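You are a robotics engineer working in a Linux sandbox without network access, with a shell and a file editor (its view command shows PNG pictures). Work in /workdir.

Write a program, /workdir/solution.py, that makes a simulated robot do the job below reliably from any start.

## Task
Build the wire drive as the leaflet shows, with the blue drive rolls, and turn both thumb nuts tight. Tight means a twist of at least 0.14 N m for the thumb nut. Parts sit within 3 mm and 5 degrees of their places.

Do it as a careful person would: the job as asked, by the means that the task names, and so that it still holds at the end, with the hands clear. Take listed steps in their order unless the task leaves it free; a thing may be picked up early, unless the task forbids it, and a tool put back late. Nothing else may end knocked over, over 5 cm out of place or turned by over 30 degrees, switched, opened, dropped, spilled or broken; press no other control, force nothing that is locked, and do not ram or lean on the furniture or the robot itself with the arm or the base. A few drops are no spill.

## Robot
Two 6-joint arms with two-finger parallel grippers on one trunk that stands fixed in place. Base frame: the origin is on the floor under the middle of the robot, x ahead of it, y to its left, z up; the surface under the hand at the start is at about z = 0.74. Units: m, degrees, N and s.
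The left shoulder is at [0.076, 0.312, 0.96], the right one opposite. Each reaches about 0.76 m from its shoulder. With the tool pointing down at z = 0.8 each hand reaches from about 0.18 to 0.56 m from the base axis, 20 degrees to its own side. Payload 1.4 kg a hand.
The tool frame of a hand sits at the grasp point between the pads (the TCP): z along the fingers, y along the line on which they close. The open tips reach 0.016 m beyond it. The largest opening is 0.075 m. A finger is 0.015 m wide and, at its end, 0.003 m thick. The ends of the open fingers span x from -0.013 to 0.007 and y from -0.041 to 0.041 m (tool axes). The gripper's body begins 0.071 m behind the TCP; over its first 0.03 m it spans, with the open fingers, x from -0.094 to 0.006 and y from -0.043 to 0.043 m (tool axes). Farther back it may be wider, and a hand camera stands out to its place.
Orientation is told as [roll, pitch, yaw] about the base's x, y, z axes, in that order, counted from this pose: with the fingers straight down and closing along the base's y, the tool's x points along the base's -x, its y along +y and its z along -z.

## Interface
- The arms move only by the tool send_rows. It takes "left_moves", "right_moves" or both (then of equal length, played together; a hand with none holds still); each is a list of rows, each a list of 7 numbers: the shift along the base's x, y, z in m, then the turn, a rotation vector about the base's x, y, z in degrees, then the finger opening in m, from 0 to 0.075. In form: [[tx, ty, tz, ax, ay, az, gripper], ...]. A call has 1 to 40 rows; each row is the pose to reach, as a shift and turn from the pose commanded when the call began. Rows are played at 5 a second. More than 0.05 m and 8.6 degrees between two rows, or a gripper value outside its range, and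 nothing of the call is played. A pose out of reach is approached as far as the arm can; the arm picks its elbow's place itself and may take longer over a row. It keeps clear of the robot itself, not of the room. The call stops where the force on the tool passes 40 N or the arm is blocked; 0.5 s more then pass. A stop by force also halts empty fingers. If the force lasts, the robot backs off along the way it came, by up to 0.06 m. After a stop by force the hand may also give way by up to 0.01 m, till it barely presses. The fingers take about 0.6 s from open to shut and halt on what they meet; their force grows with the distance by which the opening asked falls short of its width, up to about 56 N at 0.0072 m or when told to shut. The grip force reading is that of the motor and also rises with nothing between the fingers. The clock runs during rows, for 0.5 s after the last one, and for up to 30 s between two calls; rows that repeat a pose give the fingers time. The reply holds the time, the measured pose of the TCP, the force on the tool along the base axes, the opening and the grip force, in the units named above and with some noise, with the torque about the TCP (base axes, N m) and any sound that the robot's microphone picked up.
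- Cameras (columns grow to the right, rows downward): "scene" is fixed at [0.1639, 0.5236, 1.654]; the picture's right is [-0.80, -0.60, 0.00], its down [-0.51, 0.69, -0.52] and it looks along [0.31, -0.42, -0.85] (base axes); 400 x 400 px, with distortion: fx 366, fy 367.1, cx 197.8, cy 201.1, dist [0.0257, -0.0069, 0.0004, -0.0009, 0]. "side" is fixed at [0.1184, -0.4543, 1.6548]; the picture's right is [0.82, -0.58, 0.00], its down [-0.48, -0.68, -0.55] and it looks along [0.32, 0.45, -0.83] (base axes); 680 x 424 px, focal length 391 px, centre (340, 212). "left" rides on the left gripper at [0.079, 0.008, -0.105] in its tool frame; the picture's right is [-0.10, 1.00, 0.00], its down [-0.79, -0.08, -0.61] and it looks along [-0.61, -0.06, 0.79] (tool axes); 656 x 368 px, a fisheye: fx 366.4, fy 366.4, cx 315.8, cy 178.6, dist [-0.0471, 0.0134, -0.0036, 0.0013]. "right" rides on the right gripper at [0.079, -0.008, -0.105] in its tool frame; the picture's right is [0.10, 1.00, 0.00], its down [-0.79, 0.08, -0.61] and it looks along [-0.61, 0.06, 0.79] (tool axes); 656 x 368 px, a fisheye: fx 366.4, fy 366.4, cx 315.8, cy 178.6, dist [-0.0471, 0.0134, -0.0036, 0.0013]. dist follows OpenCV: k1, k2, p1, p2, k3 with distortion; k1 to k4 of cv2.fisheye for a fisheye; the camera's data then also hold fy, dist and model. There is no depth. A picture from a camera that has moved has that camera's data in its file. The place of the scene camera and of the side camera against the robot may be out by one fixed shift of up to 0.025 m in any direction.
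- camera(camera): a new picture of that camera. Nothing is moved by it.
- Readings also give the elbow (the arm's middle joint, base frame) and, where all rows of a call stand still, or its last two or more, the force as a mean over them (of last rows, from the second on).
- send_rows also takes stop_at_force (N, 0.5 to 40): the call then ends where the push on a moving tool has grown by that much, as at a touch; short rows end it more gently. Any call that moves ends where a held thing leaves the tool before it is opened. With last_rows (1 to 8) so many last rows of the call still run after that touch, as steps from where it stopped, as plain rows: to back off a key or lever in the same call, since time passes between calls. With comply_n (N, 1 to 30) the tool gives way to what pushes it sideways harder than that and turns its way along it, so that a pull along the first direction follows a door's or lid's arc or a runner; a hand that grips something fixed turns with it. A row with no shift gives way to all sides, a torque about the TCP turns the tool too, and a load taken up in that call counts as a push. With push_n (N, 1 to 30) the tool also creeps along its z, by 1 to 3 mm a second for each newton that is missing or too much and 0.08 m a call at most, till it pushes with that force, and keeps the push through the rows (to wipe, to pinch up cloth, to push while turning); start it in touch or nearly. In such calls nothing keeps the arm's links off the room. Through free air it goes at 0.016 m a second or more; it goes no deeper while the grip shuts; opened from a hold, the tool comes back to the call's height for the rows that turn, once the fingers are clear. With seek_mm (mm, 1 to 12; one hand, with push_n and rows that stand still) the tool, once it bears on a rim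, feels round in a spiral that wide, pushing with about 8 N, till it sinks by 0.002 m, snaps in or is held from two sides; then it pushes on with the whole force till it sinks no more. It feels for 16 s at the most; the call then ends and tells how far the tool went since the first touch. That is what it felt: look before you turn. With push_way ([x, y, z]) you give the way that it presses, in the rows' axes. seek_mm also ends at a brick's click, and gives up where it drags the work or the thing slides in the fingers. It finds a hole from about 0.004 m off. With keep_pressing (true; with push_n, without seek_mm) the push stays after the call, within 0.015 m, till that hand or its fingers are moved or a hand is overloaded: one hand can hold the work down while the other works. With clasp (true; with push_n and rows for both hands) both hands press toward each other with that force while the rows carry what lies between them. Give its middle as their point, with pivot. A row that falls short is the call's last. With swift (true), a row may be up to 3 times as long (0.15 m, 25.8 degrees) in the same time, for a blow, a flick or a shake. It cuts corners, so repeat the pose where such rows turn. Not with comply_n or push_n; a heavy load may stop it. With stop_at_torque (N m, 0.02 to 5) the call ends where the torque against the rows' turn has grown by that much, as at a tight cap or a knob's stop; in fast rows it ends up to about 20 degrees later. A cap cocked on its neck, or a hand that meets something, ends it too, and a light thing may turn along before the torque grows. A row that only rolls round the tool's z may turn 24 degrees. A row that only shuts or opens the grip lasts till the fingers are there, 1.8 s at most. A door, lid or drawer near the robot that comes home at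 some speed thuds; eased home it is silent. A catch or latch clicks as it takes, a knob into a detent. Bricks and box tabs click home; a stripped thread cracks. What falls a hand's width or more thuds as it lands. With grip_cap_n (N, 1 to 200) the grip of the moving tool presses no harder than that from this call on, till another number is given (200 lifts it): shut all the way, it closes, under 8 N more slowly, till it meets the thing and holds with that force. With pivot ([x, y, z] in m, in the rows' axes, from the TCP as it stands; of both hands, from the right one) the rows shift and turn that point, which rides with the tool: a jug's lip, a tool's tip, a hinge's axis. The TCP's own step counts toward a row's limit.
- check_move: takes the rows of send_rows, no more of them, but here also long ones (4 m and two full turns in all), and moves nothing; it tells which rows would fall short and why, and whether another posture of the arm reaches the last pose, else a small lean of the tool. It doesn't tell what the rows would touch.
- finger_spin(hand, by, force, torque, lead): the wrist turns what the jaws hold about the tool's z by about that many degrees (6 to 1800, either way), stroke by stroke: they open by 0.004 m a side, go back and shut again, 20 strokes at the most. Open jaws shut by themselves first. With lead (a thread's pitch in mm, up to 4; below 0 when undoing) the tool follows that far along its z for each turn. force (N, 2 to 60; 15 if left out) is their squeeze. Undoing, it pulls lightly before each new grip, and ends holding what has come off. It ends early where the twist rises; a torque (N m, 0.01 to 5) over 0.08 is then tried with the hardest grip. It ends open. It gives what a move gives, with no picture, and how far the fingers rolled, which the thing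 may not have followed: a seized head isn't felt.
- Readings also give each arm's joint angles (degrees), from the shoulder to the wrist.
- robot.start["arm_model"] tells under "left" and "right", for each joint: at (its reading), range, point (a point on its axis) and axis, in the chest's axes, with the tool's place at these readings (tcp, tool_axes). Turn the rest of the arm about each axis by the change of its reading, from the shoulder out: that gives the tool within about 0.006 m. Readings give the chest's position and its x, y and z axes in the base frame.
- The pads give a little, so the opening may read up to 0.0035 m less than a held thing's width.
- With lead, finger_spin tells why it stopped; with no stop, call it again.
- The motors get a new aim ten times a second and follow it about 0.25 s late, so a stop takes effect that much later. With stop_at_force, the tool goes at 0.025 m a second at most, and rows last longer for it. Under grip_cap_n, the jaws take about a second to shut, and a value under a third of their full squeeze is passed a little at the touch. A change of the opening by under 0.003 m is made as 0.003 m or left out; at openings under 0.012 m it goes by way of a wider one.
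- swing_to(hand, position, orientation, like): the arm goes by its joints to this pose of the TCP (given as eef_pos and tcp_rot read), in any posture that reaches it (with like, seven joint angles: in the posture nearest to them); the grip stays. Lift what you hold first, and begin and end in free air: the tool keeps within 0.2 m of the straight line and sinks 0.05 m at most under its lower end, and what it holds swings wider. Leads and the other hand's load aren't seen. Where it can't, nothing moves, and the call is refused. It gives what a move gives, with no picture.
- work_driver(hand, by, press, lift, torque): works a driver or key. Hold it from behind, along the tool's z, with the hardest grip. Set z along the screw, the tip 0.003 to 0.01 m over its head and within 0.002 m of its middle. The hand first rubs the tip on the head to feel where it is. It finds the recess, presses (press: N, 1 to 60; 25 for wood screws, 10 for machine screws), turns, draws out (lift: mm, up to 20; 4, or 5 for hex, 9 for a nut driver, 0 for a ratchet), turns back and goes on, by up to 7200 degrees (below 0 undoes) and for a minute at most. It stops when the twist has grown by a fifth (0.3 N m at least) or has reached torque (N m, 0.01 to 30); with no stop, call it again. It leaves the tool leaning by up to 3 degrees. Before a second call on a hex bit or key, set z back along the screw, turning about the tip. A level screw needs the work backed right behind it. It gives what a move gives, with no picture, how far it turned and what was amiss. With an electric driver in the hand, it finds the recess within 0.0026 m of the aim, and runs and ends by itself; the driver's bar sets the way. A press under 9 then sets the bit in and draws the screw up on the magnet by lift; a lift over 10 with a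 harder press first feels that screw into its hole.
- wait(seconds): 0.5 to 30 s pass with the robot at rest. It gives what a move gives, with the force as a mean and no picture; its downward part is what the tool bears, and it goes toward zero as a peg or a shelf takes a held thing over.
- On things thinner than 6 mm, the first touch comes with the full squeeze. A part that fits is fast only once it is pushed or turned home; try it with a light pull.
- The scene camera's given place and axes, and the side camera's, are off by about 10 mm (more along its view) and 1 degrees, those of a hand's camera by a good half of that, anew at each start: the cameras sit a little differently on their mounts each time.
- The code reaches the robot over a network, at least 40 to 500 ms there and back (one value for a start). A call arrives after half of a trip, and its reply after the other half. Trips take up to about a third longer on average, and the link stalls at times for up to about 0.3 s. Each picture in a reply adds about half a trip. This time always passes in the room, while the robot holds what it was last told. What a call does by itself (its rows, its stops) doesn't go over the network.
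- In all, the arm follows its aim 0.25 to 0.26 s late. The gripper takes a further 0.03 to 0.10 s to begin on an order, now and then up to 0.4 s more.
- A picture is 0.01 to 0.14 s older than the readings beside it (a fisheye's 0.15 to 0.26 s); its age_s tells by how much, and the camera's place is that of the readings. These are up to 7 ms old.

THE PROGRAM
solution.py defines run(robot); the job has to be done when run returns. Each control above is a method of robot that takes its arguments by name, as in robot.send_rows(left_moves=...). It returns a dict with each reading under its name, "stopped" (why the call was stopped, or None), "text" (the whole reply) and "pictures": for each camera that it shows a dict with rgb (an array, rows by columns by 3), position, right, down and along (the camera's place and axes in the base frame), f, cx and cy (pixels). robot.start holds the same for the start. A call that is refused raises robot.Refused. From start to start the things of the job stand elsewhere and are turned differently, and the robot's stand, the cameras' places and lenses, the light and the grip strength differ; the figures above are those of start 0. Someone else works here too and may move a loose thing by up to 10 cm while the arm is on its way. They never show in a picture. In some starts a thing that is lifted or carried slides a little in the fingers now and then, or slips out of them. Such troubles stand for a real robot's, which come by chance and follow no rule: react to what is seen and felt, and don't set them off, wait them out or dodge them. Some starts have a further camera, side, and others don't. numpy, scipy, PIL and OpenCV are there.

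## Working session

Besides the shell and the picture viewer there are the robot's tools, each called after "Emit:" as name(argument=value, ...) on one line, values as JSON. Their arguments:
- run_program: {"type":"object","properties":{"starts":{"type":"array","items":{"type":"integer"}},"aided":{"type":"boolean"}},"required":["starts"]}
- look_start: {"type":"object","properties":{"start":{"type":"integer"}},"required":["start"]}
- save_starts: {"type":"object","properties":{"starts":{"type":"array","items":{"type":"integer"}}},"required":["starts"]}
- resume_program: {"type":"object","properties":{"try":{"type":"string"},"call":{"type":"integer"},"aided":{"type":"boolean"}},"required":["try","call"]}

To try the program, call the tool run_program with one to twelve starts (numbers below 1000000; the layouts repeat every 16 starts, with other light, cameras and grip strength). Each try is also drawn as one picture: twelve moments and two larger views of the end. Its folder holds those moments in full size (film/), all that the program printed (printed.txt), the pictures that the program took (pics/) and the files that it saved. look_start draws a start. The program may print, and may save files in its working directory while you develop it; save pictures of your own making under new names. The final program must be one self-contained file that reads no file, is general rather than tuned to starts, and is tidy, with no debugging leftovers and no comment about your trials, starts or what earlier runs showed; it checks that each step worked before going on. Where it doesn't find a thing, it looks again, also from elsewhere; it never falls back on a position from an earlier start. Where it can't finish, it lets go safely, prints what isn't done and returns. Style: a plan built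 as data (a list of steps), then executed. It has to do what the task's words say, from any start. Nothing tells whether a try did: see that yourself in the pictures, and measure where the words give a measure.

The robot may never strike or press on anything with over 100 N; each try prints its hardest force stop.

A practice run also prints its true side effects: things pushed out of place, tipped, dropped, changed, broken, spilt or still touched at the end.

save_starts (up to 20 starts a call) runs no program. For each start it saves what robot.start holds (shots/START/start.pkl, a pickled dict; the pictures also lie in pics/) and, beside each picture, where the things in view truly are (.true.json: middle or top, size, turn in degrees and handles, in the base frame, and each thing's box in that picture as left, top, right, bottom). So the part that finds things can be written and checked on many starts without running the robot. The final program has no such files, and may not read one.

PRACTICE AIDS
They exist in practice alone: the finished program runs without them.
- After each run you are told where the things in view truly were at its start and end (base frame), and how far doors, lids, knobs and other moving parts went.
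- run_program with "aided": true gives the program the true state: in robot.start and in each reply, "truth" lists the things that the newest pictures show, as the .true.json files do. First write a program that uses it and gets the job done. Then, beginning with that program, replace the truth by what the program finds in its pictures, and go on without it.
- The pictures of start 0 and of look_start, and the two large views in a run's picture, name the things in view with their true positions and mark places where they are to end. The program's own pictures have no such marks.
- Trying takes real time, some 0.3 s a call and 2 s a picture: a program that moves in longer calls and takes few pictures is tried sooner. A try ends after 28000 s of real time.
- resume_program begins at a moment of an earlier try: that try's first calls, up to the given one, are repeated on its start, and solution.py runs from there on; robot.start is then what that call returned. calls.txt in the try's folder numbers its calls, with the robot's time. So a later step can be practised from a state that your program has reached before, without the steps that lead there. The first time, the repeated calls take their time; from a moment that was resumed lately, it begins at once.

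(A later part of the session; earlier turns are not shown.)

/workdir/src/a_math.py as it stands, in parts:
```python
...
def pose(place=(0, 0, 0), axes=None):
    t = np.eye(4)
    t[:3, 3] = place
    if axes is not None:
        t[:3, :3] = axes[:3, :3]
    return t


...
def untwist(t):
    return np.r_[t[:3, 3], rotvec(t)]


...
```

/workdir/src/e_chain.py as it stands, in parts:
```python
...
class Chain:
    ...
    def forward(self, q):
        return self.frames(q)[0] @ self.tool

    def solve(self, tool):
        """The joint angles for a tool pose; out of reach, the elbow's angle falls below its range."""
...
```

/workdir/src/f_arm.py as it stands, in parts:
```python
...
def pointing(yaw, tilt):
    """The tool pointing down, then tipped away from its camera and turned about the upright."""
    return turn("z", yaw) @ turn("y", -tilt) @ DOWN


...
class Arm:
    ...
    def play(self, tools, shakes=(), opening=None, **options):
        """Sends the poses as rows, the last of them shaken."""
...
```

Emit:
run_program(starts=[1])

```text
start 1: the program ran to its end; ended at 239 s after 112 calls; force stops 0; side effects: wd pinion is still touched; picture: runs/012_start1/film.png
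truly, at the start (base frame, m): small gear middle [0.353, 0.11, 0.749], turned -75.0 degrees; large gear middle [0.493, 0.162, 0.75], turned -62.0 degrees; drive roll middle [0.557, -0.055, 0.746], turned -105.0 degrees; left-hand pressure arm middle [0.543, 0.388, 0.761], turned -70.0 degrees; tensioner middle [0.622, -0.127, 0.752], turned -85.0 degrees; large gear middle [0.333, 0.271, 0.75], turned -79.0 degrees; drive roll middle [0.531, -0.315, 0.746], turned -105.0 degrees; right-hand pressure arm middle [0.599, 0.252, 0.761], turned -116.0 degrees; tensioner middle [0.644, -0.227, 0.752], turned -98.0 degrees; middle wire guide middle [0.529, 0.22, 0.757], turned -75.0 degrees; inlet guide middle [0.49, 0.236, 0.757], turned -96.0 degrees; thumb nut middle [0.465, -0.158, 0.747], turned -84.0 degrees; thumb nut middle [0.458, -0.293, 0.747], turned -90.0 degrees; drive roll middle [0.463, -0.215, 0.746], turned -90.0 degrees
truly, at the end (base frame, m): small gear middle [0.459, 0.062, 0.811], turned -90.0 degrees; large gear middle [0.493, 0.162, 0.75], turned -62.0 degrees; drive roll middle [0.557, -0.055, 0.746], turned -105.0 degrees; left-hand pressure arm middle [0.543, 0.388, 0.761], turned -70.0 degrees; tensioner middle [0.622, -0.127, 0.752], turned -85.0 degrees; large gear middle [0.333, 0.271, 0.75], turned -79.0 degrees; drive roll middle [0.531, -0.315, 0.746], turned -105.0 degrees; right-hand pressure arm middle [0.599, 0.252, 0.761], turned -116.0 degrees; tensioner middle [0.644, -0.227, 0.752], turned -98.0 degrees; middle wire guide middle [0.529, 0.22, 0.757], turned -75.0 degrees; inlet guide middle [0.49, 0.236, 0.757], turned -96.0 degrees; thumb nut middle [0.465, -0.158, 0.747], turned -84.0 degrees; thumb nut middle [0.458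, -0.293, 0.747], turned -90.0 degrees; drive roll middle [0.538, -0.14, 0.746], turned -90.0 degrees; drive roll middle [0.463, -0.215, 0.746], turned -90.0 degrees; leaflet middle [0.784, 0.14, 0.873], turned -98.0 degrees
```

```bash
cd /workdir; r=$(ls -d runs/* | tail -1); cat $r/out.txt | sed 's/ sd \[[^]]*\]//'
```

```text
first 0.5340422088909169 [501.71  40.69 792.19] -88.97226808616779 2.655252940842065
left 0 20 0.57 [ 2.44 -0.05 -0.88  0.2  -0.45 -0.26] [408.9  109.89 922.78]
left -60 10 0.59 [-3.16 -0.12 -0.39  0.16  0.09 -0.01] [502.44 111.58 899.6 ]
skip -20 0
left 60 15 0.62 [-0.19 -1.57  2.21  0.19 -0.34 -0.05] [450.19  25.48 894.53]
left 0 35 0.61 [-0.03  2.54  1.48  0.17 -0.23  0.12] [405.04 111.99 876.16]
[-0.    0.22  0.5   0.65  1.79 -1.24 -1.15  0.11 -2.43 -0.44 -0.44  0.04] [500.77  56.32 787.84] -89.37634774381355
right 0 20 0.63 [ 3.9  -0.95 -0.3  -1.17  0.65 -0.74] [416.76 -11.6  920.92]
skip -60 10
skip -20 0
skip 60 15
right 0 35 0.6 [ 0.9   2.82  0.93 -0.01  0.24 -0.46] [413.35 -14.36 874.29]
[ 1.21 -0.76  1.44 -0.91  1.73  0.31  0.33 -0.13 -0.41  0.01 -0.14  0.02] [498.39  51.97 787.79] -90.01687838885893
[-0.35 -0.52  1.19 -0.12 -0.06 -0.01]
[-0.89 -0.15  1.63 -0.18  0.19  0.12]
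[-0.3   0.01  1.    0.07  0.4   0.02]
[-0.32  0.36 -0.81  0.03 -0.04  0.06]
[ 0.5  -1.05 -0.89 -0.19  0.2  -0.14]
[ 0.63  0.84  0.08 -0.09  0.3  -0.19]
[-0.62 -0.83 -0.11 -0.   -0.07  0.34]
0 -4 tips [14.42 14.43 14.55 14.56] plate [ 1.17 -1.15 -1.76  0.08  0.   -0.1 ] lead [ 0.06  1.45  1.24 -1.9   0.07  0.27] [0.46, 0.24, 6.21] [-0.1, -0.07, 0.01]
0 -10 tips [14.27 14.27 14.4  14.4 ] plate [ 1.16 -1.01 -2.05  0.09  0.07 -0.13] lead [ 0.04  1.86  1.76 -2.82 -0.03  0.26] [1.05, -0.06, 7.96] [-0.1, -0.07, 0.01]
0 -16 tips [14.04 14.05 14.18 14.19] plate [ 1.32 -1.22 -2.65  0.08  0.09 -0.22] lead [ 0.03  2.31  2.11 -3.63 -0.02  0.34] [0.71, 0.53, 10.87] [-0.21, -0.09, -0.03]
0 -22 tips [13.67 13.66 13.8  13.79] plate [ 1.58 -1.31 -3.07  0.08 -0.01 -0.18] lead [ 0.04  2.83  2.31 -4.34 -0.03  0.25] [1.43, 0.3, 12.69] [-0.23, -0.13, 0.02]
16 -4 tips [4.07 3.98 6.91 6.82] plate [-0.08 -0.92 -0.8   0.11 -0.03  0.07] lead [-0.16  0.61  0.66 -0.63 -0.54 -0.12] [0.08, -0.03, 0.71] [0.01, 0.03, -0.01]
16 -10 tips [2.43 2.34 5.27 5.18] plate [-0.24 -0.84 -1.4   0.08 -0.    0.06] lead [-0.14  1.04  0.87 -1.27 -0.54 -0.1 ] [-1.05, 0.36, 4.15] [-0.02, 0.04, 0.01]
16 -16 tips [2.4  2.31 5.24 5.16] plate [-0.24 -0.85 -1.8   0.06  0.02  0.07] lead [-0.14  1.65  1.22 -2.23 -0.54 -0.1 ] [-1.22, 0.59, 7.03] [0.01, 0.06, -0.02]
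16 -22 tips [2.38 2.3  5.23 5.15] plate [-0.34 -0.67 -1.7   0.06  0.03  0.06] lead [-0.11  2.29  1.64 -3.29 -0.53 -0.07] [-1.5, 1.08, 9.28] [0.05, 0.1, 0.01]
32 -4 tips [3.18 3.12 8.51 8.45] plate [-0.71 -0.26 -0.66  0.14 -0.13  0.11] lead [-0.29  0.53  0.74 -0.84 -0.4  -0.09] [0.35, -0.14, 0.62] [0.02, 0.03, 0.01]
32 -10 tips [2.49 2.43 7.84 7.78] plate [-0.57 -0.11 -0.89  0.13 -0.11  0.23] lead [-0.32  1.24  1.   -1.69 -0.47 -0.2 ] [-1.76, 0.71, 4.83] [0.0, 0.04, 0.01]
32 -16 tips [2.47 2.41 7.83 7.77] plate [-0.58 -0.11 -1.42  0.11 -0.06  0.23] lead [-0.32  2.04  1.27 -2.76 -0.47 -0.2 ] [-3.86, 1.69, 9.4] [0.03, 0.14, 0.01]
32 -22 tips [2.43 2.38 7.79 7.74] plate [-0.77 -0.11 -2.05  0.16 -0.06  0.23] lead [-0.29  2.89  1.34 -3.59 -0.45 -0.18] [-5.47, 3.07, 13.44] [0.02, 0.18, -0.01]
seen small gear 0.52 [-3.53 -5.34 -3.05 -1.54  1.56 14.6 ]
at grasp [ 1.04  0.15 -0.17 -0.22  0.18 -0.06]
again 0.56 [ 0.3  -0.28 -0.16  0.05 -0.08 -0.13]
closed 16.299999999999997 55.9 [ 0.88 -0.1  -0.24 -0.21  0.08  0.04]
hov tool err [-0.16  0.07 -2.76] held 0.49 [ 0.44 -0.02 -0.08  0.34 -0.49 -0.44] plate 0.64 [ 0.77 -0.39 -0.29  0.23 -0.13 -0.02]
hov tool err [ 1.59 -0.55  3.15] held 0.5 [ 0.22  0.12 -0.14  0.19 -0.36 -0.2 ] plate 0.63 [ 0.64 -0.31 -0.5   0.18 -0.1  -0.02]
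TRY 0 0 before [ 0.66  0.54 17.94] after [ 2.1  -1.08 13.12] [0.4 0.4 4.8] None time_s: 109.9
left_eef_pos: [0.4682, 0.0483, 0.8303]
left_tcp_rot: [-1.7, -9.3, -42.2]
left_contact_force: [0.4, 0.4, 4.8]
left_moment: [-0.02, 0.06, -0.02]
left_opening: 0.0163
left_gripper_force: 55
hov tool err [ -0.05  -0.53 -11.65] held 0.53 [ 0.23  0.13 -0.14  0.14 -0.37  0.46] plate 0.66 [ 0.94 -0.9  -0.5   0.13 -0.08 -0.08]
TRY 0 90 before [ 0.33 -1.41  9.21] after [ 0.61 -0.65 -1.59] [-0.5  0.2  5. ] None 
hov tool err [  0.28  -0.3  -16.66] held 0.53 [ 0.32  0.06 -0.26  0.05 -0.32  0.33] plate 0.65 [ 0.41 -1.03 -0.05  0.16 -0.09  0.05]
TRY 0 180 before [ 0.79 -0.47  7.16] after [ 1.33 -0.85 -2.06] [0.7 0.4 4. ] None 
hov tool err [  0.83  -0.13 -13.14] held 0.57 [ 0.13  0.14 -0.16  0.05 -0.23 -0.05] plate 0.65 [-0.37 -0.72 -0.16  0.16 -0.06  0.13]
TRY 0 270 before [ 0.41 -0.97 10.62] after [ 1.27 -1.22 -2.58] [ 0.  -0.7  4.7] None 
hov tool err [ -0.25  -0.36 -14.59] held 0.56 [ 0.23  0.01 -0.17  0.05 -0.21 -0.04] plate 0.64 [-0.79 -0.42 -0.07  0.18 -0.    0.06]
TRY 1.5 0 before [ 0.71 -0.92  9.06] after [ 1.31 -1.33 -2.83] [-0.4 -0.1  4.2] None time_s: 154.9
left_eef_pos: [0.4674, 0.0496, 0.8154]
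left_tcp_rot: [-1.6, -7.5, -43.1]
left_contact_force: [-0.4, -0.1, 4.2]
left_moment: [-0.05, -0.07, 0.02]
left_opening: 0.0163
left_gripper_force: 
hov tool err [  0.67  -1.71 -15.33] held 0.56 [ 0.18 -0.01 -0.11  0.07 -0.23 -0.04] plate 0.65 [-1.61 -0.68 -0.08  0.08  0.15  0.2 ]
TRY 1.5 90 before [ 0.83 -0.91  8.52] after [ 1.51 -1.58 -2.58] [ 1.9 -1.6  4.1] None 
hov tool err [  2.    -1.07 -13.74] held 0.57 [ 0.06  0.09 -0.1   0.   -0.26  0.16] plate 0.65 [-1.7  -0.99 -0.13  0.01  0.2   0.2 ]
TRY 1.5 180 before [ 0.97 -1.33  9.06] after [ 1.96 -1.69 -2.82] [ 3.1 -2.5  6.3] None 
hov tool err [-11.09  13.41 -11.38] held 0.49 [ 0.04  0.14 -0.01  0.13 -0.27 -0.46] plate 0.64 [ 0.29 -0.51 -0.18  0.13 -0.11 -0.02]
TRY 1.5 270 before [-10.41   9.39   8.54] after [-11.29   9.1   -2.28] [-4.4  2.2  1.8] None 
hov tool err [-11.56   7.44 -15.82] held 0.52 [ 0.07 -0.03  0.1   0.25 -0.38 -0.15] plate 0.64 [ 2.4  -0.61  0.04  0.32 -0.21 -0.12]
TRY 2.5 0 before [-10.    9.9   8. ] after [-9.49 10.89 -1.89] [-2.9  2.5  6.2] None time_s: 199.8
left_eef_pos: [0.4575, 0.0575, 0.8162]
left_tcp_rot: [-1.6, -3.0, -42.6]
left_contact_force: [-2.9, 2.5, 6.2]
left_moment: [-0.03, 0.0, 0.01]
left_opening: 0.0163
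left_gripper_force: 56.
hov tool err [ -7.83   7.24 -16.65] held 0.47 [-0.01 -0.02  0.09  0.14 -0.27 -0.36] plate 0.66 [ 3.64 -0.37  0.24  0.34 -0.46 -0.18]
TRY 2.5 90 before [-9.3  11.81  6.5 ] after [-8.91 11.94 -1.8 ] [-2.4  2.9  6.8] None 
hov tool err [ -5.53  10.02 -15.32] held 0.52 [-0.    0.08  0.    0.04 -0.16  0.05] plate 0.41 [ 2.36 -0.76  1.34 -0.01 -0.91 -0.3 ]
TRY 2.5 180 before [-8.67  9.34  5.73] after [-9.27  8.43 -2.91] [-3.7  4.5  4.6] None 
hov tool err [ -7.53   9.3  -14.96] held 0.54 [ 0.05 -0.   -0.09  0.   -0.01  0.27] plate 0.35 [ 1.31  0.37  0.69  0.29 -0.34 -0.05]
TRY 2.5 270 before [-9.79  6.79  8.22] after [-10.67   6.25  -1.8 ] [-7.5  8.4  4. ] None 
Traceback (most recent call last):
  File "/workdir/dev/x1.py", line 59, in run
    try: f(robot)
         ~^^^^^^^
  File "solution.py", line 21, in run
    held,plate=hover(B,arm,k,held,off@plate@seat,entry+8)
               ~~~~~^^^^^^^^^^^^^^^^^^^^^^^^^^^^^^^^^^^^^
  File "/workdir/dev/x1.py", line 46, in hover
    arm.settle(*extra,T)
    ~~~~~~~~~~^^^^^^^^^^
  File "/workdir/src/f_arm.py", line 117, in settle
    raise Trouble("the %s arm was stopped: %s" % (self.side, self.reply["stopped"] or "out of reach"))
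lib.Trouble: the left arm was stopped: stopped in row 12 (left hand): the arm was blocked; the commanded pose is now the measured one
```

```bash
cd /workdir; cat > solution.py <<'EOF'
import sys; sys.path.insert(0,'/workdir/dev')
from x1 import *
@logged
def run(robot):
    A=Arm(robot,'left',robot.start);c=A.chain
    G=pose((480,80,870),pointing(-40,16));A.go(G);q=c.solve(G)
    for j,step,n in ((0,0.06,12),(1,0.12,16),(2,0.1,14),(3,0.1,14),(4,0.1,12)):
        A.play([G]*11,FADING);q0=c.solve(A.read);p0=A.read[:3,3];J=(c.forward(q+np.eye(6)[j]*0.01)[:3,3]-G[:3,3])*100
        out=[];side=[]
        for k in list(range(1,n+1))+list(range(n-1,-n-1,-1)):
            A.play([c.forward(q+np.eye(6)[j]*step*k)]*2);d=A.read[:3,3]-p0;m=d@J/(J@J)
            out.append('%.2f:%.2f'%(step*k,m));side.append(norm(d-m*J))
        print('J',j,'mm/deg',J,'start lead',q[j]-q0[j],' '.join(out),'side max',max(side))
EOF
```

```text
(no output)
```

Emit:
run_program(starts=[1,18])

```text
start 1: the program ran to its end; ended at 300 s after 210 calls; force stops 0; side effects: none; picture: runs/013_start1/film.png
truly, at the start (base frame, m): small gear middle [0.353, 0.11, 0.749], turned -75.0 degrees; large gear middle [0.493, 0.162, 0.75], turned -62.0 degrees; drive roll middle [0.557, -0.055, 0.746], turned -105.0 degrees; left-hand pressure arm middle [0.543, 0.388, 0.761], turned -70.0 degrees; tensioner middle [0.622, -0.127, 0.752], turned -85.0 degrees; large gear middle [0.333, 0.271, 0.75], turned -79.0 degrees; drive roll middle [0.531, -0.315, 0.746], turned -105.0 degrees; right-hand pressure arm middle [0.599, 0.252, 0.761], turned -116.0 degrees; tensioner middle [0.644, -0.227, 0.752], turned -98.0 degrees; middle wire guide middle [0.529, 0.22, 0.757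], turned -75.0 degrees; inlet guide middle [0.49, 0.236, 0.757], turned -96.0 degrees; thumb nut middle [0.465, -0.158, 0.747], turned -84.0 degrees; thumb nut middle [0.458, -0.293, 0.747], turned -90.0 degrees; drive roll middle [0.463, -0.215, 0.746], turned -90.0 degrees
truly, at the end (base frame, m): small gear middle [0.353, 0.11, 0.749], turned -75.0 degrees; large gear middle [0.493, 0.162, 0.75], turned -62.0 degrees; drive roll middle [0.557, -0.055, 0.746], turned -105.0 degrees; left-hand pressure arm middle [0.543, 0.388, 0.761], turned -70.0 degrees; tensioner middle [0.622, -0.127, 0.752], turned -85.0 degrees; large gear middle [0.333, 0.271, 0.75], turned -79.0 degrees; drive roll middle [0.531, -0.315, 0.746], turned -105.0 degrees; right-hand pressure arm middle [0.599, 0.252, 0.761], turned -116.0 degrees; tensioner middle [0.644, -0.227, 0.752], turned -98.0 degrees; middle wire guide middle [0.529, 0.22, 0.757], turned -75.0 degrees; inlet guide middle [0.49, 0.236, 0.757], turned -96.0 degrees; thumb nut middle [0.465, -0.158, 0.747], turned -84.0 degrees; thumb nut middle [0.458, -0.293, 0.747], turned -90.0 degrees; drive roll middle [0.538, -0.14, 0.746], turned -90.0 degrees; leaflet middle [0.784, 0.14, 0.873], turned -98.0 degrees; drive roll middle [0.463, -0.215, 0.746], turned -90.0 degrees

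start 18: the program ran to its end; ended at 246 s after 210 calls; force stops 0; side effects: none; picture: runs/013_start18/film.png
truly, at the start (base frame, m): small gear middle [0.444, 0.178, 0.749], turned -82.0 degrees; large gear middle [0.371, 0.3, 0.75], turned -94.0 degrees; drive roll middle [0.451, -0.153, 0.746], turned -89.0 degrees; left-hand pressure arm middle [0.547, 0.374, 0.761], turned -92.0 degrees; tensioner middle [0.625, -0.056, 0.752], turned -70.0 degrees; large gear middle [0.415, 0.37, 0.75], turned -81.0 degrees; drive roll middle [0.594, -0.321, 0.746], turned -60.0 degrees; right-hand pressure arm middle [0.625, 0.142, 0.761], turned -124.0 degrees; tensioner middle [0.689, -0.198, 0.752], turned -125.0 degrees; middle wire guide middle [0.547, 0.236, 0.757], turned -75.0 degrees; inlet guide middle [0.46, 0.28, 0.757], turned -115.0 degrees; thumb nut middle [0.622, -0.18, 0.747], turned -80.0 degrees; thumb nut middle [0.43, -0.333, 0.747], turned -88.0 degrees; drive roll middle [0.463, -0.215, 0.746], turned -90.0 degrees; drive roll middle [0.538, -0.14, 0.746], turned -90.0 degrees
truly, at the end (base frame, m): small gear middle [0.444, 0.178, 0.749], turned -82.0 degrees; large gear middle [0.371, 0.3, 0.75], turned -94.0 degrees; drive roll middle [0.451, -0.153, 0.746], turned -89.0 degrees; left-hand pressure arm middle [0.547, 0.374, 0.761], turned -92.0 degrees; tensioner middle [0.625, -0.056, 0.752], turned -70.0 degrees; large gear middle [0.415, 0.37, 0.75], turned -81.0 degrees; drive roll middle [0.594, -0.321, 0.746], turned -60.0 degrees; right-hand pressure arm middle [0.625, 0.142, 0.761], turned -124.0 degrees; tensioner middle [0.689, -0.198, 0.752], turned -125.0 degrees; middle wire guide middle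 [0.547, 0.236, 0.757], turned -75.0 degrees; inlet guide middle [0.46, 0.28, 0.757], turned -115.0 degrees; thumb nut middle [0.622, -0.18, 0.747], turned -80.0 degrees; thumb nut middle [0.43, -0.333, 0.747], turned -88.0 degrees; drive roll middle [0.538, -0.14, 0.746], turned -90.0 degrees; drive roll middle [0.463, -0.215, 0.746], turned -90.0 degrees; leaflet middle [0.846, 0.025, 0.873], turned -90.0 degrees
```

```bash
cd /workdir; for r in $(ls -d runs/* | tail -2); do cat $r/out.txt; done
```

```text
J 0 mm/deg [-2.98 -5.52  0.12] start lead -0.009885150723391689 0.06:0.00 0.12:0.04 0.18:0.06 0.24:0.08 0.30:0.10 0.36:0.25 0.42:0.19 0.48:0.24 0.54:0.26 0.60:0.40 0.66:0.42 0.72:0.42 0.66:0.43 0.60:0.46 0.54:0.41 0.48:0.41 0.42:0.41 0.36:0.34 0.30:0.34 0.24:0.24 0.18:0.24 0.12:0.13 0.06:0.13 0.00:0.08 -0.06:0.06 -0.12:0.03 -0.18:-0.04 -0.24:-0.07 -0.30:-0.09 -0.36:-0.11 -0.42:-0.11 -0.48:-0.31 -0.54:-0.32 -0.60:-0.34 -0.66:-0.51 -0.72:-0.53 side max 1.2152768823840034
J 1 mm/deg [-0.53  2.54 -7.8 ] start lead -0.34481572867107957 0.12:-0.01 0.24:-0.03 0.36:-0.01 0.48:0.00 0.60:-0.04 0.72:-0.01 0.84:0.01 0.96:0.07 1.08:0.09 1.20:0.12 1.32:0.50 1.44:0.52 1.56:0.52 1.68:0.53 1.80:0.92 1.92:0.92 1.80:0.92 1.68:0.87 1.56:0.87 1.44:0.87 1.32:0.88 1.20:0.86 1.08:0.86 0.96:0.77 0.84:0.76 0.72:0.76 0.60:0.77 0.48:0.76 0.36:0.73 0.24:0.71 0.12:0.68 0.00:0.68 -0.12:0.66 -0.24:0.65 -0.36:0.15 -0.48:0.14 -0.60:0.15 -0.72:0.11 -0.84:0.10 -0.96:-0.35 -1.08:-0.40 -1.20:-0.37 -1.32:-0.41 -1.44:-0.66 -1.56:-0.88 -1.68:-0.91 -1.80:-0.92 -1.92:-0.90 side max 2.4573545014192733
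J 2 mm/deg [-3.5   4.08 -4.64] start lead 0.058256823890701526 0.10:-0.01 0.20:-0.01 0.30:0.16 0.40:0.14 0.50:0.16 0.60:0.32 0.70:0.33 0.80:0.35 0.90:0.35 1.00:0.47 1.10:0.51 1.20:0.53 1.30:0.91 1.40:1.02 1.30:1.04 1.20:1.05 1.10:1.04 1.00:0.92 0.90:0.91 0.80:0.66 0.70:0.68 0.60:0.66 0.50:0.53 0.40:0.45 0.30:0.43 0.20:0.31 0.10:0.28 0.00:0.08 -0.10:0.03 -0.20:0.01 -0.30:-0.27 -0.40:-0.28 -0.50:-0.30 -0.60:-0.32 -0.70:-0.49 -0.80:-0.52 -0.90:-0.62 -1.00:-0.65 -1.10:-0.77 -1.20:-0.78 -1.30:-1.25 -1.40:-1.35 side max 2.9460829711097634
J 3 mm/deg [-2.9   3.77 -0.29] start lead 0.14721522550260602 0.10:0.19 0.20:0.18 0.30:0.15 0.40:0.15 0.50:0.13 0.60:0.17 0.70:0.17 0.80:0.59 0.90:0.57 1.00:0.57 1.10:0.56 1.20:0.56 1.30:0.96 1.40:0.94 1.30:0.94 1.20:0.97 1.10:0.78 1.00:0.74 0.90:0.73 0.80:0.75 0.70:0.75 0.60:0.35 0.50:0.31 0.40:-0.01 0.30:0.03 0.20:0.01 0.10:0.01 0.00:-0.17 -0.10:-0.21 -0.20:-0.22 -0.30:-0.52 -0.40:-0.51 -0.50:-0.53 -0.60:-0.53 -0.70:-0.80 -0.80:-0.80 -0.90:-0.78 -1.00:-1.05 -1.10:-1.05 -1.20:-1.01 -1.30:-1.31 -1.40:-1.31 side max 4.644724784396378
J 4 mm/deg [2.21 4.38 0.11] start lead 0.21728640277834188 0.10:0.05 0.20:0.05 0.30:0.13 0.40:0.21 0.50:0.15 0.60:0.26 0.70:0.26 0.80:0.41 0.90:0.41 1.00:0.49 1.10:0.49 1.20:0.66 1.10:0.71 1.00:0.72 0.90:0.64 0.80:0.64 0.70:0.56 0.60:0.54 0.50:0.55 0.40:0.47 0.30:0.43 0.20:0.42 0.10:0.42 0.00:0.43 -0.10:0.27 -0.20:0.28 -0.30:0.08 -0.40:0.01 -0.50:-0.03 -0.60:-0.03 -0.70:-0.05 -0.80:-0.12 -0.90:-0.11 -1.00:-0.30 -1.10:-0.37 -1.20:-0.48 side max 1.014869560838685
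J 0 mm/deg [-6.13 -9.47 -3.05] start lead -0.12417549148636908 0.06:-0.01 0.12:-0.00 0.18:0.01 0.24:0.01 0.30:0.01 0.36:0.03 0.42:0.04 0.48:0.12 0.54:0.13 0.60:0.18 0.66:0.19 0.72:0.26 0.66:0.25 0.60:0.23 0.54:0.23 0.48:0.19 0.42:0.18 0.36:0.18 0.30:0.14 0.24:0.15 0.18:0.10 0.12:0.07 0.06:0.06 0.00:0.07 -0.06:0.04 -0.12:0.04 -0.18:0.03 -0.24:0.02 -0.30:-0.02 -0.36:-0.10 -0.42:-0.10 -0.48:-0.15 -0.54:-0.16 -0.60:-0.21 -0.66:-0.27 -0.72:-0.34 side max 1.8084859176264863
J 1 mm/deg [ -3.68  -1.41 -10.98] start lead 0.04150010600346832 0.12:0.00 0.24:-0.01 0.36:-0.00 0.48:0.07 0.60:0.09 0.72:0.09 0.84:0.15 0.96:0.13 1.08:0.15 1.20:0.18 1.32:0.20 1.44:0.49 1.56:0.50 1.68:0.49 1.80:0.56 1.92:0.60 1.80:0.60 1.68:0.64 1.56:0.64 1.44:0.63 1.32:0.60 1.20:0.60 1.08:0.61 0.96:0.59 0.84:0.59 0.72:0.59 0.60:0.57 0.48:0.56 0.36:0.56 0.24:0.48 0.12:0.38 0.00:0.37 -0.12:0.37 -0.24:0.35 -0.36:0.37 -0.48:0.36 -0.60:0.09 -0.72:0.10 -0.84:0.10 -0.96:0.08 -1.08:-0.26 -1.20:-0.27 -1.32:-0.28 -1.44:-0.31 -1.56:-0.30 -1.68:-0.45 -1.80:-0.45 -1.92:-0.56 side max 3.4043874535727134
J 2 mm/deg [-6.65  0.14 -7.81] start lead 0.009322650483227335 0.10:-0.00 0.20:0.01 0.30:0.01 0.40:0.03 0.50:0.36 0.60:0.35 0.70:0.35 0.80:0.35 0.90:0.44 1.00:0.48 1.10:0.60 1.20:0.61 1.30:0.82 1.40:0.82 1.30:0.81 1.20:0.81 1.10:0.79 1.00:0.78 0.90:0.69 0.80:0.56 0.70:0.57 0.60:0.39 0.50:0.35 0.40:0.33 0.30:0.33 0.20:0.31 0.10:0.31 0.00:0.12 -0.10:0.14 -0.20:0.02 -0.30:0.02 -0.40:-0.24 -0.50:-0.24 -0.60:-0.27 -0.70:-0.25 -0.80:-0.26 -0.90:-0.58 -1.00:-0.54 -1.10:-0.54 -1.20:-0.56 -1.30:-0.58 -1.40:-0.82 side max 2.924887113192693
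J 3 mm/deg [-6.05 -0.17 -3.46] start lead 0.03197333337317332 0.10:-0.01 0.20:-0.01 0.30:-0.01 0.40:-0.01 0.50:-0.02 0.60:0.26 0.70:0.26 0.80:0.25 0.90:0.31 1.00:0.31 1.10:0.33 1.20:0.33 1.30:0.33 1.40:0.56 1.30:0.55 1.20:0.53 1.10:0.43 1.00:0.45 0.90:0.44 0.80:0.43 0.70:0.40 0.60:0.40 0.50:0.39 0.40:-0.05 0.30:-0.05 0.20:-0.04 0.10:-0.02 0.00:-0.07 -0.10:-0.07 -0.20:-0.06 -0.30:-0.39 -0.40:-0.44 -0.50:-0.44 -0.60:-0.62 -0.70:-0.62 -0.80:-0.60 -0.90:-0.62 -1.00:-0.80 -1.10:-0.80 -1.20:-0.78 -1.30:-0.80 -1.40:-0.88 side max 3.7974870365585125
J 4 mm/deg [-0.94  0.44 -3.06] start lead -0.019023419180541623 0.10:-0.01 0.20:-0.01 0.30:-0.04 0.40:-0.09 0.50:-0.09 0.60:-0.03 0.70:-0.03 0.80:-0.18 0.90:-0.09 1.00:-0.09 1.10:-0.08 1.20:-0.08 1.10:-0.08 1.00:-0.08 0.90:-0.08 0.80:-0.08 0.70:-0.08 0.60:-0.11 0.50:-0.08 0.40:-0.11 0.30:-0.08 0.20:-0.12 0.10:-0.15 0.00:-0.15 -0.10:-0.15 -0.20:-0.15 -0.30:-0.15 -0.40:-0.19 -0.50:-0.33 -0.60:-0.32 -0.70:-0.21 -0.80:-0.21 -0.90:-0.17 -1.00:-0.12 -1.10:-0.18 -1.20:-0.25 side max 2.2894412241483266
```

```bash
cd /workdir; cat > solution.py <<'EOF'
import sys; sys.path.insert(0,'/workdir/dev')
from x1 import *
@logged
def run(robot):
    A=Arm(robot,'left',robot.start);c=A.chain
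    G=pose((480,80,870),pointing(-40,16));A.go(G);q=c.solve(G);G=c.forward(q)
    print(untwist(inv(G)@c.forward(c.solve(G)))/DEGREES)
    for j,step,n in ((3,0.1,14),(4,0.1,12),(1,0.12,16)):
        A.play([G]*11,FADING);q0=c.solve(A.read);p0=A.read[:3,3];r0=np.array(A.reply['left_joint angles'])[JOINTS]
        for k in list(range(1,n+1))+list(range(n-1,-n-1,-1)):
            A.play([c.forward(q+np.eye(6)[j]*step*k)]*2)
            print(j,'%.2f'%(step*k),c.solve(A.read)-q,np.array(A.reply['left_joint angles'])[JOINTS]-r0,A.read[:3,3]-p0)
EOF
```

```text
(no output)
```

Emit:
run_program(starts=[1])

```text
start 1: the program ran to its end; ended at 187 s after 130 calls; force stops 0; side effects: none; picture: runs/014_start1/film.png
truly, at the start (base frame, m): small gear middle [0.353, 0.11, 0.749], turned -75.0 degrees; large gear middle [0.493, 0.162, 0.75], turned -62.0 degrees; drive roll middle [0.557, -0.055, 0.746], turned -105.0 degrees; left-hand pressure arm middle [0.543, 0.388, 0.761], turned -70.0 degrees; tensioner middle [0.622, -0.127, 0.752], turned -85.0 degrees; large gear middle [0.333, 0.271, 0.75], turned -79.0 degrees; drive roll middle [0.531, -0.315, 0.746], turned -105.0 degrees; right-hand pressure arm middle [0.599, 0.252, 0.761], turned -116.0 degrees; tensioner middle [0.644, -0.227, 0.752], turned -98.0 degrees; middle wire guide middle [0.529, 0.22, 0.757], turned -75.0 degrees; inlet guide middle [0.49, 0.236, 0.757], turned -96.0 degrees; thumb nut middle [0.465, -0.158, 0.747], turned -84.0 degrees; thumb nut middle [0.458, -0.293, 0.747], turned -90.0 degrees; drive roll middle [0.463, -0.215, 0.746], turned -90.0 degrees
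truly, at the end (base frame, m): small gear middle [0.353, 0.11, 0.749], turned -75.0 degrees; large gear middle [0.493, 0.162, 0.75], turned -62.0 degrees; drive roll middle [0.557, -0.055, 0.746], turned -105.0 degrees; left-hand pressure arm middle [0.543, 0.388, 0.761], turned -70.0 degrees; tensioner middle [0.622, -0.127, 0.752], turned -85.0 degrees; large gear middle [0.333, 0.271, 0.75], turned -79.0 degrees; drive roll middle [0.531, -0.315, 0.746], turned -105.0 degrees; right-hand pressure arm middle [0.599, 0.252, 0.761], turned -116.0 degrees; tensioner middle [0.644, -0.227, 0.752], turned -98.0 degrees; middle wire guide middle [0.529, 0.22, 0.757], turned -75.0 degrees; inlet guide middle [0.49, 0.236, 0.757], turned -96.0 degrees; thumb nut middle [0.465, -0.158, 0.747], turned -84.0 degrees; thumb nut middle [0.458, -0.293, 0.747], turned -90.0 degrees; drive roll middle [0.538, -0.14, 0.746], turned -90.0 degrees; leaflet middle [0.784, 0.14, 0.873], turned -98.0 degrees; drive roll middle [0.463, -0.215, 0.746], turned -90.0 degrees
```

```bash
cd /workdir; for r in $(ls -d runs/* | tail -1); do cat $r/out.txt | sed 's/  */ /g' | awk 'NR<=80 || NR%2==0'; done
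```

```text
[ 0. 0.02 -0. -0. 0. -0. ]
3 0.10 [ 0. 0.13 0.16 0.24 -0.09 -0.03] [ 0.1 0. -0.1 0.3 0. 0. ] [-1.1 0.4 0.5]
3 0.20 [ 0.01 0.16 0.08 0.28 -0.09 -0.02] [ 0.1 0. -0.1 0.3 0. 0. ] [-1. 0.3 0.6]
3 0.30 [-0.01 0.17 0.05 0.31 -0.09 -0.04] [ 0. 0. -0.1 0.3 0. 0. ] [-0.9 0.4 0.7]
3 0.40 [ 0. 0.08 0.18 0.17 -0.11 -0.02] [ 0.1 0. -0.1 0.3 0. 0. ] [-0.9 0.2 0.8]
3 0.50 [ 0.02 0.17 0.05 0.31 -0.09 -0.01] [ 0.1 0. -0.1 0.3 0. 0. ] [-1. 0.2 0.7]
3 0.60 [-0.03 0.07 0.21 0.15 -0.1 0.04] [ 0. 0. -0.1 0.3 0. 0. ] [-0.8 0.5 0.8]
3 0.70 [-0.03 0.18 0.02 0.33 -0.07 0.04] [ 0. 0. -0.1 0.3 0. 0. ] [-0.8 0.5 0.8]
3 0.80 [-0.02 0.15 0.06 0.32 -0.07 0.05] [ 0. 0. -0.1 0.3 0. 0. ] [-0.9 0.5 0.8]
3 0.90 [ 0.03 0.1 0.19 0.53 -0.02 -0.02] [ 0.1 0. -0.1 0.7 0.1 0. ] [-2.3 1. 0.5]
3 1.00 [-0.01 0.22 -0.04 0.76 -0.08 0.03] [ 0. 0. -0.1 0.7 0. 0. ] [-2.3 1.1 0.6]
3 1.10 [-0.02 0.21 -0. 0.73 -0.09 0.02] [ 0. 0. -0.1 0.7 0. 0. ] [-2.3 1.2 0.5]
3 1.20 [-0.01 0.18 0.04 0.72 -0.08 0.03] [ 0. 0. -0.1 0.7 0. 0. ] [-2.4 1.2 0.5]
3 1.30 [ 0.08 0.16 -0.01 1.57 0.08 -0.02] [ 0.1 0. -0.1 1.5 0.2 0. ] [-5.5 2.5 0.6]
3 1.40 [ 0.08 0.16 -0.01 1.57 0.08 -0.02] [ 0.1 0. -0.1 1.5 0.1 0. ] [-5.5 2.5 0.6]
3 1.30 [ 0.08 0.18 -0.06 1.6 0.08 -0.02] [ 0.1 0. -0.1 1.5 0.2 0. ] [-5.4 2.5 0.7]
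3 1.20 [ 0.04 0.09 0.07 1.46 0.05 -0.06] [ 0.1 0. -0.2 1.5 0.1 0. ] [-5.2 2.7 0.8]
3 1.10 [ 0.09 0.1 0.07 1.46 0.06 -0. ] [ 0.2 0. -0.2 1.5 0.1 0. ] [-5.4 2.3 0.8]
3 1.00 [ 0.09 0.12 0.02 1.49 0.06 -0.01] [ 0.2 0. -0.2 1.5 0.1 0. ] [-5.3 2.3 0.9]
3 0.90 [ 0.06 0.18 -0.31 1.56 0.01 -0.02] [ 0.1 -0.1 -0.4 1.5 0.1 0. ] [-4.2 1.8 1.9]
3 0.80 [ 0.05 0.16 -0.28 1.55 0.01 -0.03] [ 0.1 0. -0.4 1.5 0.1 0. ] [-4.2 1.9 1.9]
3 0.70 [ 0.04 0.11 -0.21 1.43 -0.01 -0.03] [ 0.1 0. -0.4 1.5 0.1 0. ] [-4. 1.8 2. ]
3 0.60 [ 0.1 0.11 -0.19 1.39 0.1 0.02] [ 0.1 0. -0.4 1.5 0.2 0. ] [-4. 1.6 1.9]
3 0.50 [ 0.1 0.11 -0.21 1.41 0.1 0.02] [ 0.1 0. -0.4 1.5 0.1 0. ] [-4. 1.6 2. ]
3 0.40 [ 0.04 0.19 -0.09 0.5 0.04 0.01] [ 0.1 0. -0.2 0.5 0.1 0. ] [-1.1 0.4 1.1]
3 0.30 [ 0.04 0.21 -0.16 0.56 0.04 0. ] [ 0.1 0. -0.2 0.5 0.1 0. ] [-1. 0.4 1.3]
3 0.20 [ 0.01 0.2 -0.15 0.55 0.06 0.07] [ 0. 0. -0.2 0.5 0.1 0. ] [-0.9 0.6 1.3]
3 0.10 [ 0.06 0.16 -0.07 0.42 0.02 0.03] [ 0.1 0. -0.2 0.4 0.1 0. ] [-0.9 0.1 1.3]
3 0.00 [ 0.03 0.15 -0.08 0.44 0.01 -0. ] [ 0.1 0. -0.2 0.4 0.1 0. ] [-0.8 0.3 1.4]
3 -0.10 [ 0.02 0.18 -0.12 0.45 0.01 -0.01] [ 0.1 0. -0.2 0.4 0.1 0. ] [-0.7 0.3 1.4]
3 -0.20 [-0.01 0.16 -0.1 0.45 0. -0.04] [ 0. 0. -0.3 0.4 0.1 0. ] [-0.6 0.6 1.4]
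3 -0.30 [ 0.04 0.17 -0.18 0.39 0.09 0.02] [ 0.1 0. -0.3 0.4 0.1 0. ] [-0.2 0.1 1.7]
3 -0.40 [-0.01 0.21 -0.26 0.36 -0.01 0.06] [ 0. 0. -0.4 0.3 0.1 0. ] [0.3 0. 1.8]
3 -0.50 [-0. 0.22 -0.3 0.39 -0.04 -0.02] [ 0. 0. -0.4 0.3 0. 0. ] [ 0.3 -0.1 1.9]
3 -0.60 [ 0.02 0.2 -0.43 0.34 -0.07 0.01] [ 0.1 0. -0.5 0.3 0.1 0.1] [ 0.9 -0.8 2.7]
3 -0.70 [ 0.13 0.15 -0.22 -0.53 -0.05 -0.03] [ 0.2 0. -0.4 -0.5 0.1 0. ] [ 3. -2.8 2.5]
3 -0.80 [ 0.03 0.19 -0.24 -0.55 -0.05 -0.03] [ 0.1 0. -0.4 -0.5 0.1 0. ] [ 3.5 -2.1 2.3]
3 -0.90 [ 0.03 0.18 -0.25 -0.53 -0.05 -0.03] [ 0.1 0. -0.5 -0.5 0.1 0. ] [ 3.5 -2.1 2.4]
3 -1.00 [ 0.01 0.22 -0.32 -0.72 0. -0.04] [ 0.1 0. -0.4 -0.7 0.1 0. ] [ 4.6 -2.3 2.5]
3 -1.10 [ 0.01 0.2 -0.28 -0.74 0.01 -0.03] [ 0.1 0. -0.4 -0.7 0.1 0. ] [ 4.5 -2.3 2.5]
3 -1.20 [ 0.04 0.21 -0.25 -0.78 0.01 -0.01] [ 0.1 0. -0.4 -0.7 0.1 0. ] [ 4.4 -2.5 2.3]
3 -1.30 [ 0.04 0.23 -0.35 -0.71 0.01 -0. ] [ 0.1 0. -0.4 -0.8 0.1 0. ] [ 4.5 -2.6 2.5]
3 -1.40 [ 0.07 0.22 -0.33 -0.83 0.1 0.03] [ 0.1 0. -0.5 -0.9 0.1 0. ] [ 4.9 -2.8 2.6]
4 0.10 [-0.06 0.29 -0.26 0.12 -0.19 -0.06] [0. 0. 0.1 0. 0. 0. ] [ 0. 0. -0.1]
4 0.20 [-0.07 0.28 -0.24 0.11 -0.19 -0.07] [0. 0. 0.1 0. 0. 0. ] [ 0. 0.1 -0.1]
4 0.30 [ 0.01 0.29 -0.23 0.11 0.21 -0.09] [0.1 0. 0.1 0. 0.4 0. ] [ 0.2 0.6 -0.2]
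4 0.40 [ 0.01 0.29 -0.22 0.09 0.21 -0.09] [0.1 0. 0.1 0. 0.4 0. ] [ 0.2 0.6 -0.3]
4 0.50 [ 0.01 0.25 -0.16 0.06 0.21 -0.1 ] [0.1 0. 0.1 0. 0.4 0. ] [ 0.1 0.7 -0.3]
4 0.60 [-0.04 0.27 -0.18 0.07 0.2 -0.14] [0. 0. 0.1 0. 0.4 0. ] [ 0.3 1. -0.3]
4 0.70 [ 0.02 0.23 -0.19 0.15 0.53 -0.09] [0.1 0. 0.1 0. 0.8 0. ] [0.3 1.5 0. ]
4 0.80 [-0.03 0.24 -0.15 0.11 0.52 -0.14] [0. 0. 0.1 0. 0.7 0. ] [ 0.5 1.9 -0.2]
4 0.90 [-0.03 0.24 -0.15 0.11 0.52 -0.14] [0. 0. 0.1 0. 0.7 0. ] [ 0.5 1.9 -0.2]
4 1.00 [-0.08 0.25 -0.14 0.08 0.53 -0.09] [0. 0. 0.2 0. 0.7 0. ] [ 0.7 2.2 -0.4]
4 1.10 [ 0.04 0.31 -0.21 0.15 0.75 -0.07] [0.1 0. 0.2 0. 0.9 0. ] [ 0.5 1.9 -0.5]
4 1.20 [-0.05 0.29 -0.22 0.16 0.83 -0.16] [ 0. 0. 0.2 -0.1 1.1 0. ] [ 1. 2.8 -0.3]
4 1.10 [-0.05 0.29 -0.22 0.16 0.83 -0.16] [ 0. 0. 0.2 -0.1 1.1 0. ] [ 1. 2.8 -0.3]
4 1.00 [ 0.03 0.25 -0.16 0.13 0.85 -0.08] [ 0.1 0. 0.2 -0.1 1.1 0. ] [ 0.6 2.3 -0.3]
4 0.90 [ 0.04 0.23 -0.1 0.1 0.85 -0.08] [ 0.1 0. 0.2 -0.1 1.1 0. ] [ 0.5 2.3 -0.4]
4 0.80 [-0.04 0.37 -0.26 0.34 0.77 -0.16] [0. 0. 0.2 0.1 1. 0. ] [ 0.3 2.9 -0.8]
4 0.70 [ 0.01 0.39 -0.32 0.38 0.79 -0.11] [0.1 0. 0.2 0.1 1. 0. ] [ 0.2 2.5 -0.7]
4 0.60 [ 0.05 0.34 -0.28 0.38 0.8 -0.07] [0.1 0. 0.2 0.1 1. 0. ] [-0.1 2.3 -0.5]
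4 0.50 [-0.01 0.27 -0.06 -0.16 0.7 -0.11] [ 0. 0. 0.3 -0.4 0.9 0. ] [ 1.2 1.9 -0.8]
4 0.40 [-0.01 0.28 -0.04 -0.18 0.7 -0.11] [ 0. 0. 0.3 -0.4 0.9 0. ] [ 1.2 1.9 -0.9]
4 0.30 [-0.08 0.29 -0.05 -0.14 0.51 -0.09] [ 0. 0. 0.3 -0.4 0.7 0. ] [ 1.1 2. -1. ]
4 0.20 [-0.04 0.28 -0.03 -0.15 0.49 -0.14] [ 0. 0. 0.3 -0.4 0.7 0. ] [ 0.9 1.7 -1. ]
4 0.10 [-0.04 0.28 -0.03 -0.15 0.49 -0.14] [ 0. 0. 0.3 -0.4 0.7 0. ] [ 0.9 1.7 -1. ]
4 0.00 [-0. 0.19 0.1 -0.27 0.38 -0.1 ] [ 0.1 0. 0.3 -0.4 0.6 0. ] [ 0.6 1.1 -0.9]
4 -0.10 [-0. 0.19 0.1 -0.27 0.38 -0.1 ] [ 0.1 0. 0.3 -0.4 0.6 0. ] [ 0.6 1.1 -0.9]
4 -0.20 [-0. 0.19 0.08 -0.25 0.38 -0.1 ] [ 0.1 0. 0.3 -0.4 0.6 0. ] [ 0.6 1.1 -0.8]
4 -0.30 [ 0.06 0.21 0.09 -0.26 0.3 -0.04] [ 0.1 0. 0.3 -0.4 0.5 0.1] [ 0.2 0.4 -1. ]
4 -0.40 [ 0.06 0.21 0.09 -0.26 0.3 -0.04] [ 0.1 0. 0.3 -0.4 0.5 0.1] [ 0.2 0.4 -1. ]
4 -0.50 [-0.06 0.31 -0.12 -0.14 -0.21 -0.06] [ 0. -0.1 0.3 -0.4 -0.1 0.1] [ 0.3 -0.2 -0.8]
4 -0.60 [-0.05 0.29 -0.07 -0.18 -0.21 -0.05] [ 0. -0.1 0.3 -0.4 -0.1 0.1] [ 0.2 -0.2 -0.9]
4 -0.70 [-0.03 0.3 -0.06 -0.17 -0.33 -0.13] [ 0. -0.1 0.4 -0.4 -0.1 0.1] [-0.1 -0.6 -1. ]
4 -0.80 [-0.03 0.29 -0.07 -0.15 -0.33 -0.13] [ 0. -0.1 0.4 -0.4 -0.1 0.1] [-0.1 -0.6 -0.9]
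4 -0.90 [ 0.08 0.25 0.05 -0.21 -0.4 -0.03] [ 0.1 0. 0.3 -0.4 -0.3 0.1] [-0.9 -1.5 -1.1]
4 -1.00 [ 0.06 0.27 -0.04 -0.15 -0.4 -0.05] [ 0.1 -0.1 0.3 -0.4 -0.3 0. ] [-0.7 -1.4 -0.9]
4 -1.10 [ 0.08 0.17 0.15 -0.33 -0.42 -0.02] [ 0.1 -0.1 0.3 -0.4 -0.3 0.1] [-0.8 -1.6 -0.9]
4 -1.20 [-0.03 0.21 0.01 -0.21 -1.03 -0.04] [ 0. -0.1 0.3 -0.4 -0.9 0.1] [-1.1 -2.4 -0.6]
1 0.12 [ 0.1 0.42 0.21 -0.24 0.11 0.08] [0.1 0. 0. 0. 0. 0. ] [-0.1 -0.5 -0.1]
1 0.36 [ 0.02 0.47 0.14 -0. 0.03 -0.01] [ 0. 0. 0. 0.1 -0.1 -0.1] [-0.5 0.3 -0.3]
1 0.60 [ 0. 0.41 0.24 -0.13 0.01 -0.03] [ 0. 0. 0. 0.1 -0.1 -0.1] [-0.3 0.3 -0.2]
1 0.84 [ 0.01 0.52 0.08 0.01 0.03 -0.03] [ 0. 0. 0. 0.1 -0.1 -0.1] [-0.3 0.3 -0.4]
1 1.08 [ 0.02 0.63 -0.1 0.17 0.08 0.07] [ 0. 0.2 -0.2 0.3 -0.1 -0.1] [-0.3 0.3 -0.5]
1 1.32 [-0.02 0.49 0.17 -0.06 0.05 0.04] [-0.1 0.2 -0.2 0.2 -0.1 -0.1] [-0.3 0.6 -0.6]
1 1.56 [ 0.05 0.96 0.01 0.15 0.05 -0.02] [ 0. 0.7 -0.4 0.5 0. 0. ] [-1.3 0.5 -3.6]
1 1.80 [ 0.08 1.16 -0.32 0.37 0.07 0.01] [ 0. 0.7 -0.4 0.4 0. 0. ] [-1.1 0.2 -3.7]
1 1.80 [ 0. 1.11 -0.15 0.16 0.06 0.04] [ 0. 0.7 -0.4 0.4 0. -0.1] [-0.7 0.6 -4. ]
1 1.56 [ 0.06 1.11 -0.17 0.18 0.05 -0.01] [ 0. 0.7 -0.4 0.4 0. -0.1] [-0.9 0.2 -3.9]
1 1.32 [ 0.09 1.19 -0.23 -0.06 0.11 0.03] [ 0. 0.7 -0.4 0.1 -0.1 -0.1] [ 0.1 -0.4 -4.2]
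1 1.08 [ 0.06 1.16 -0.19 -0.05 0.01 0.01] [ 0. 0.7 -0.4 0.2 -0.1 -0.1] [-0.1 -0.4 -4.2]
1 0.84 [ 0.03 1.17 -0.27 0.02 -0. -0.02] [ 0. 0.7 -0.5 0.2 -0.1 -0.1] [ 0.1 -0.2 -3.9]
1 0.60 [ 0.01 1.12 -0.32 0.12 0.02 0.05] [ 0. 0.7 -0.6 0.3 -0.1 -0.1] [ 0.1 0. -3.3]
1 0.36 [ 0.06 1.12 -0.38 0.06 0.08 0.01] [ 0. 0.7 -0.6 0.3 0. 0. ] [ 0.5 -0.4 -3. ]
1 0.12 [-0.03 1.13 -0.45 0.16 -0.11 0.01] [-0.1 0.7 -0.6 0.3 -0.2 -0.1] [ 0.5 -0.2 -2.8]
1 -0.12 [-0.05 1.05 -0.42 -0.1 -0.08 0.01] [-0.1 0.6 -0.6 0.1 -0.2 -0.1] [ 1.6 -0.5 -2.2]
1 -0.36 [ 0.02 1.06 -0.52 0.08 -0.04 0.08] [-0.1 0.6 -0.6 0.2 -0.2 -0.1] [ 1.1 -0.8 -1.9]
1 -0.60 [ 0.01 0.69 -0.32 -0.16 -0.05 -0.01] [-0.1 0.3 -0.7 0.1 -0.2 -0.1] [ 1.7 -1. 0.2]
1 -0.84 [ 0.06 0.66 -0.54 -0.01 -0.06 0.05] [ 0. 0.2 -0.7 0.1 -0.2 0. ] [ 1.9 -1.7 1.4]
1 -1.08 [-0.02 0.24 -0.49 0.05 -0.05 -0.01] [-0.1 -0.2 -0.7 0.2 -0.2 -0.1] [ 2.4 -1.1 4.5]
1 -1.32 [ 0.03 0.23 -0.54 0.11 -0.03 0.05] [ 0. -0.2 -0.7 0.2 -0.2 -0.1] [ 2.2 -1.5 4.8]
1 -1.56 [-0. -0.33 -0.49 0.02 -0.07 0.05] [ 0. -0.8 -0.6 0.2 -0.2 -0.1] [ 3.2 -1.8 9.1]
1 -1.80 [-0.03 -0.38 -0.47 0.04 -0.08 0.02] [-0.1 -0.8 -0.6 0.2 -0.2 -0.1] [ 3.2 -1.5 9.3]
```

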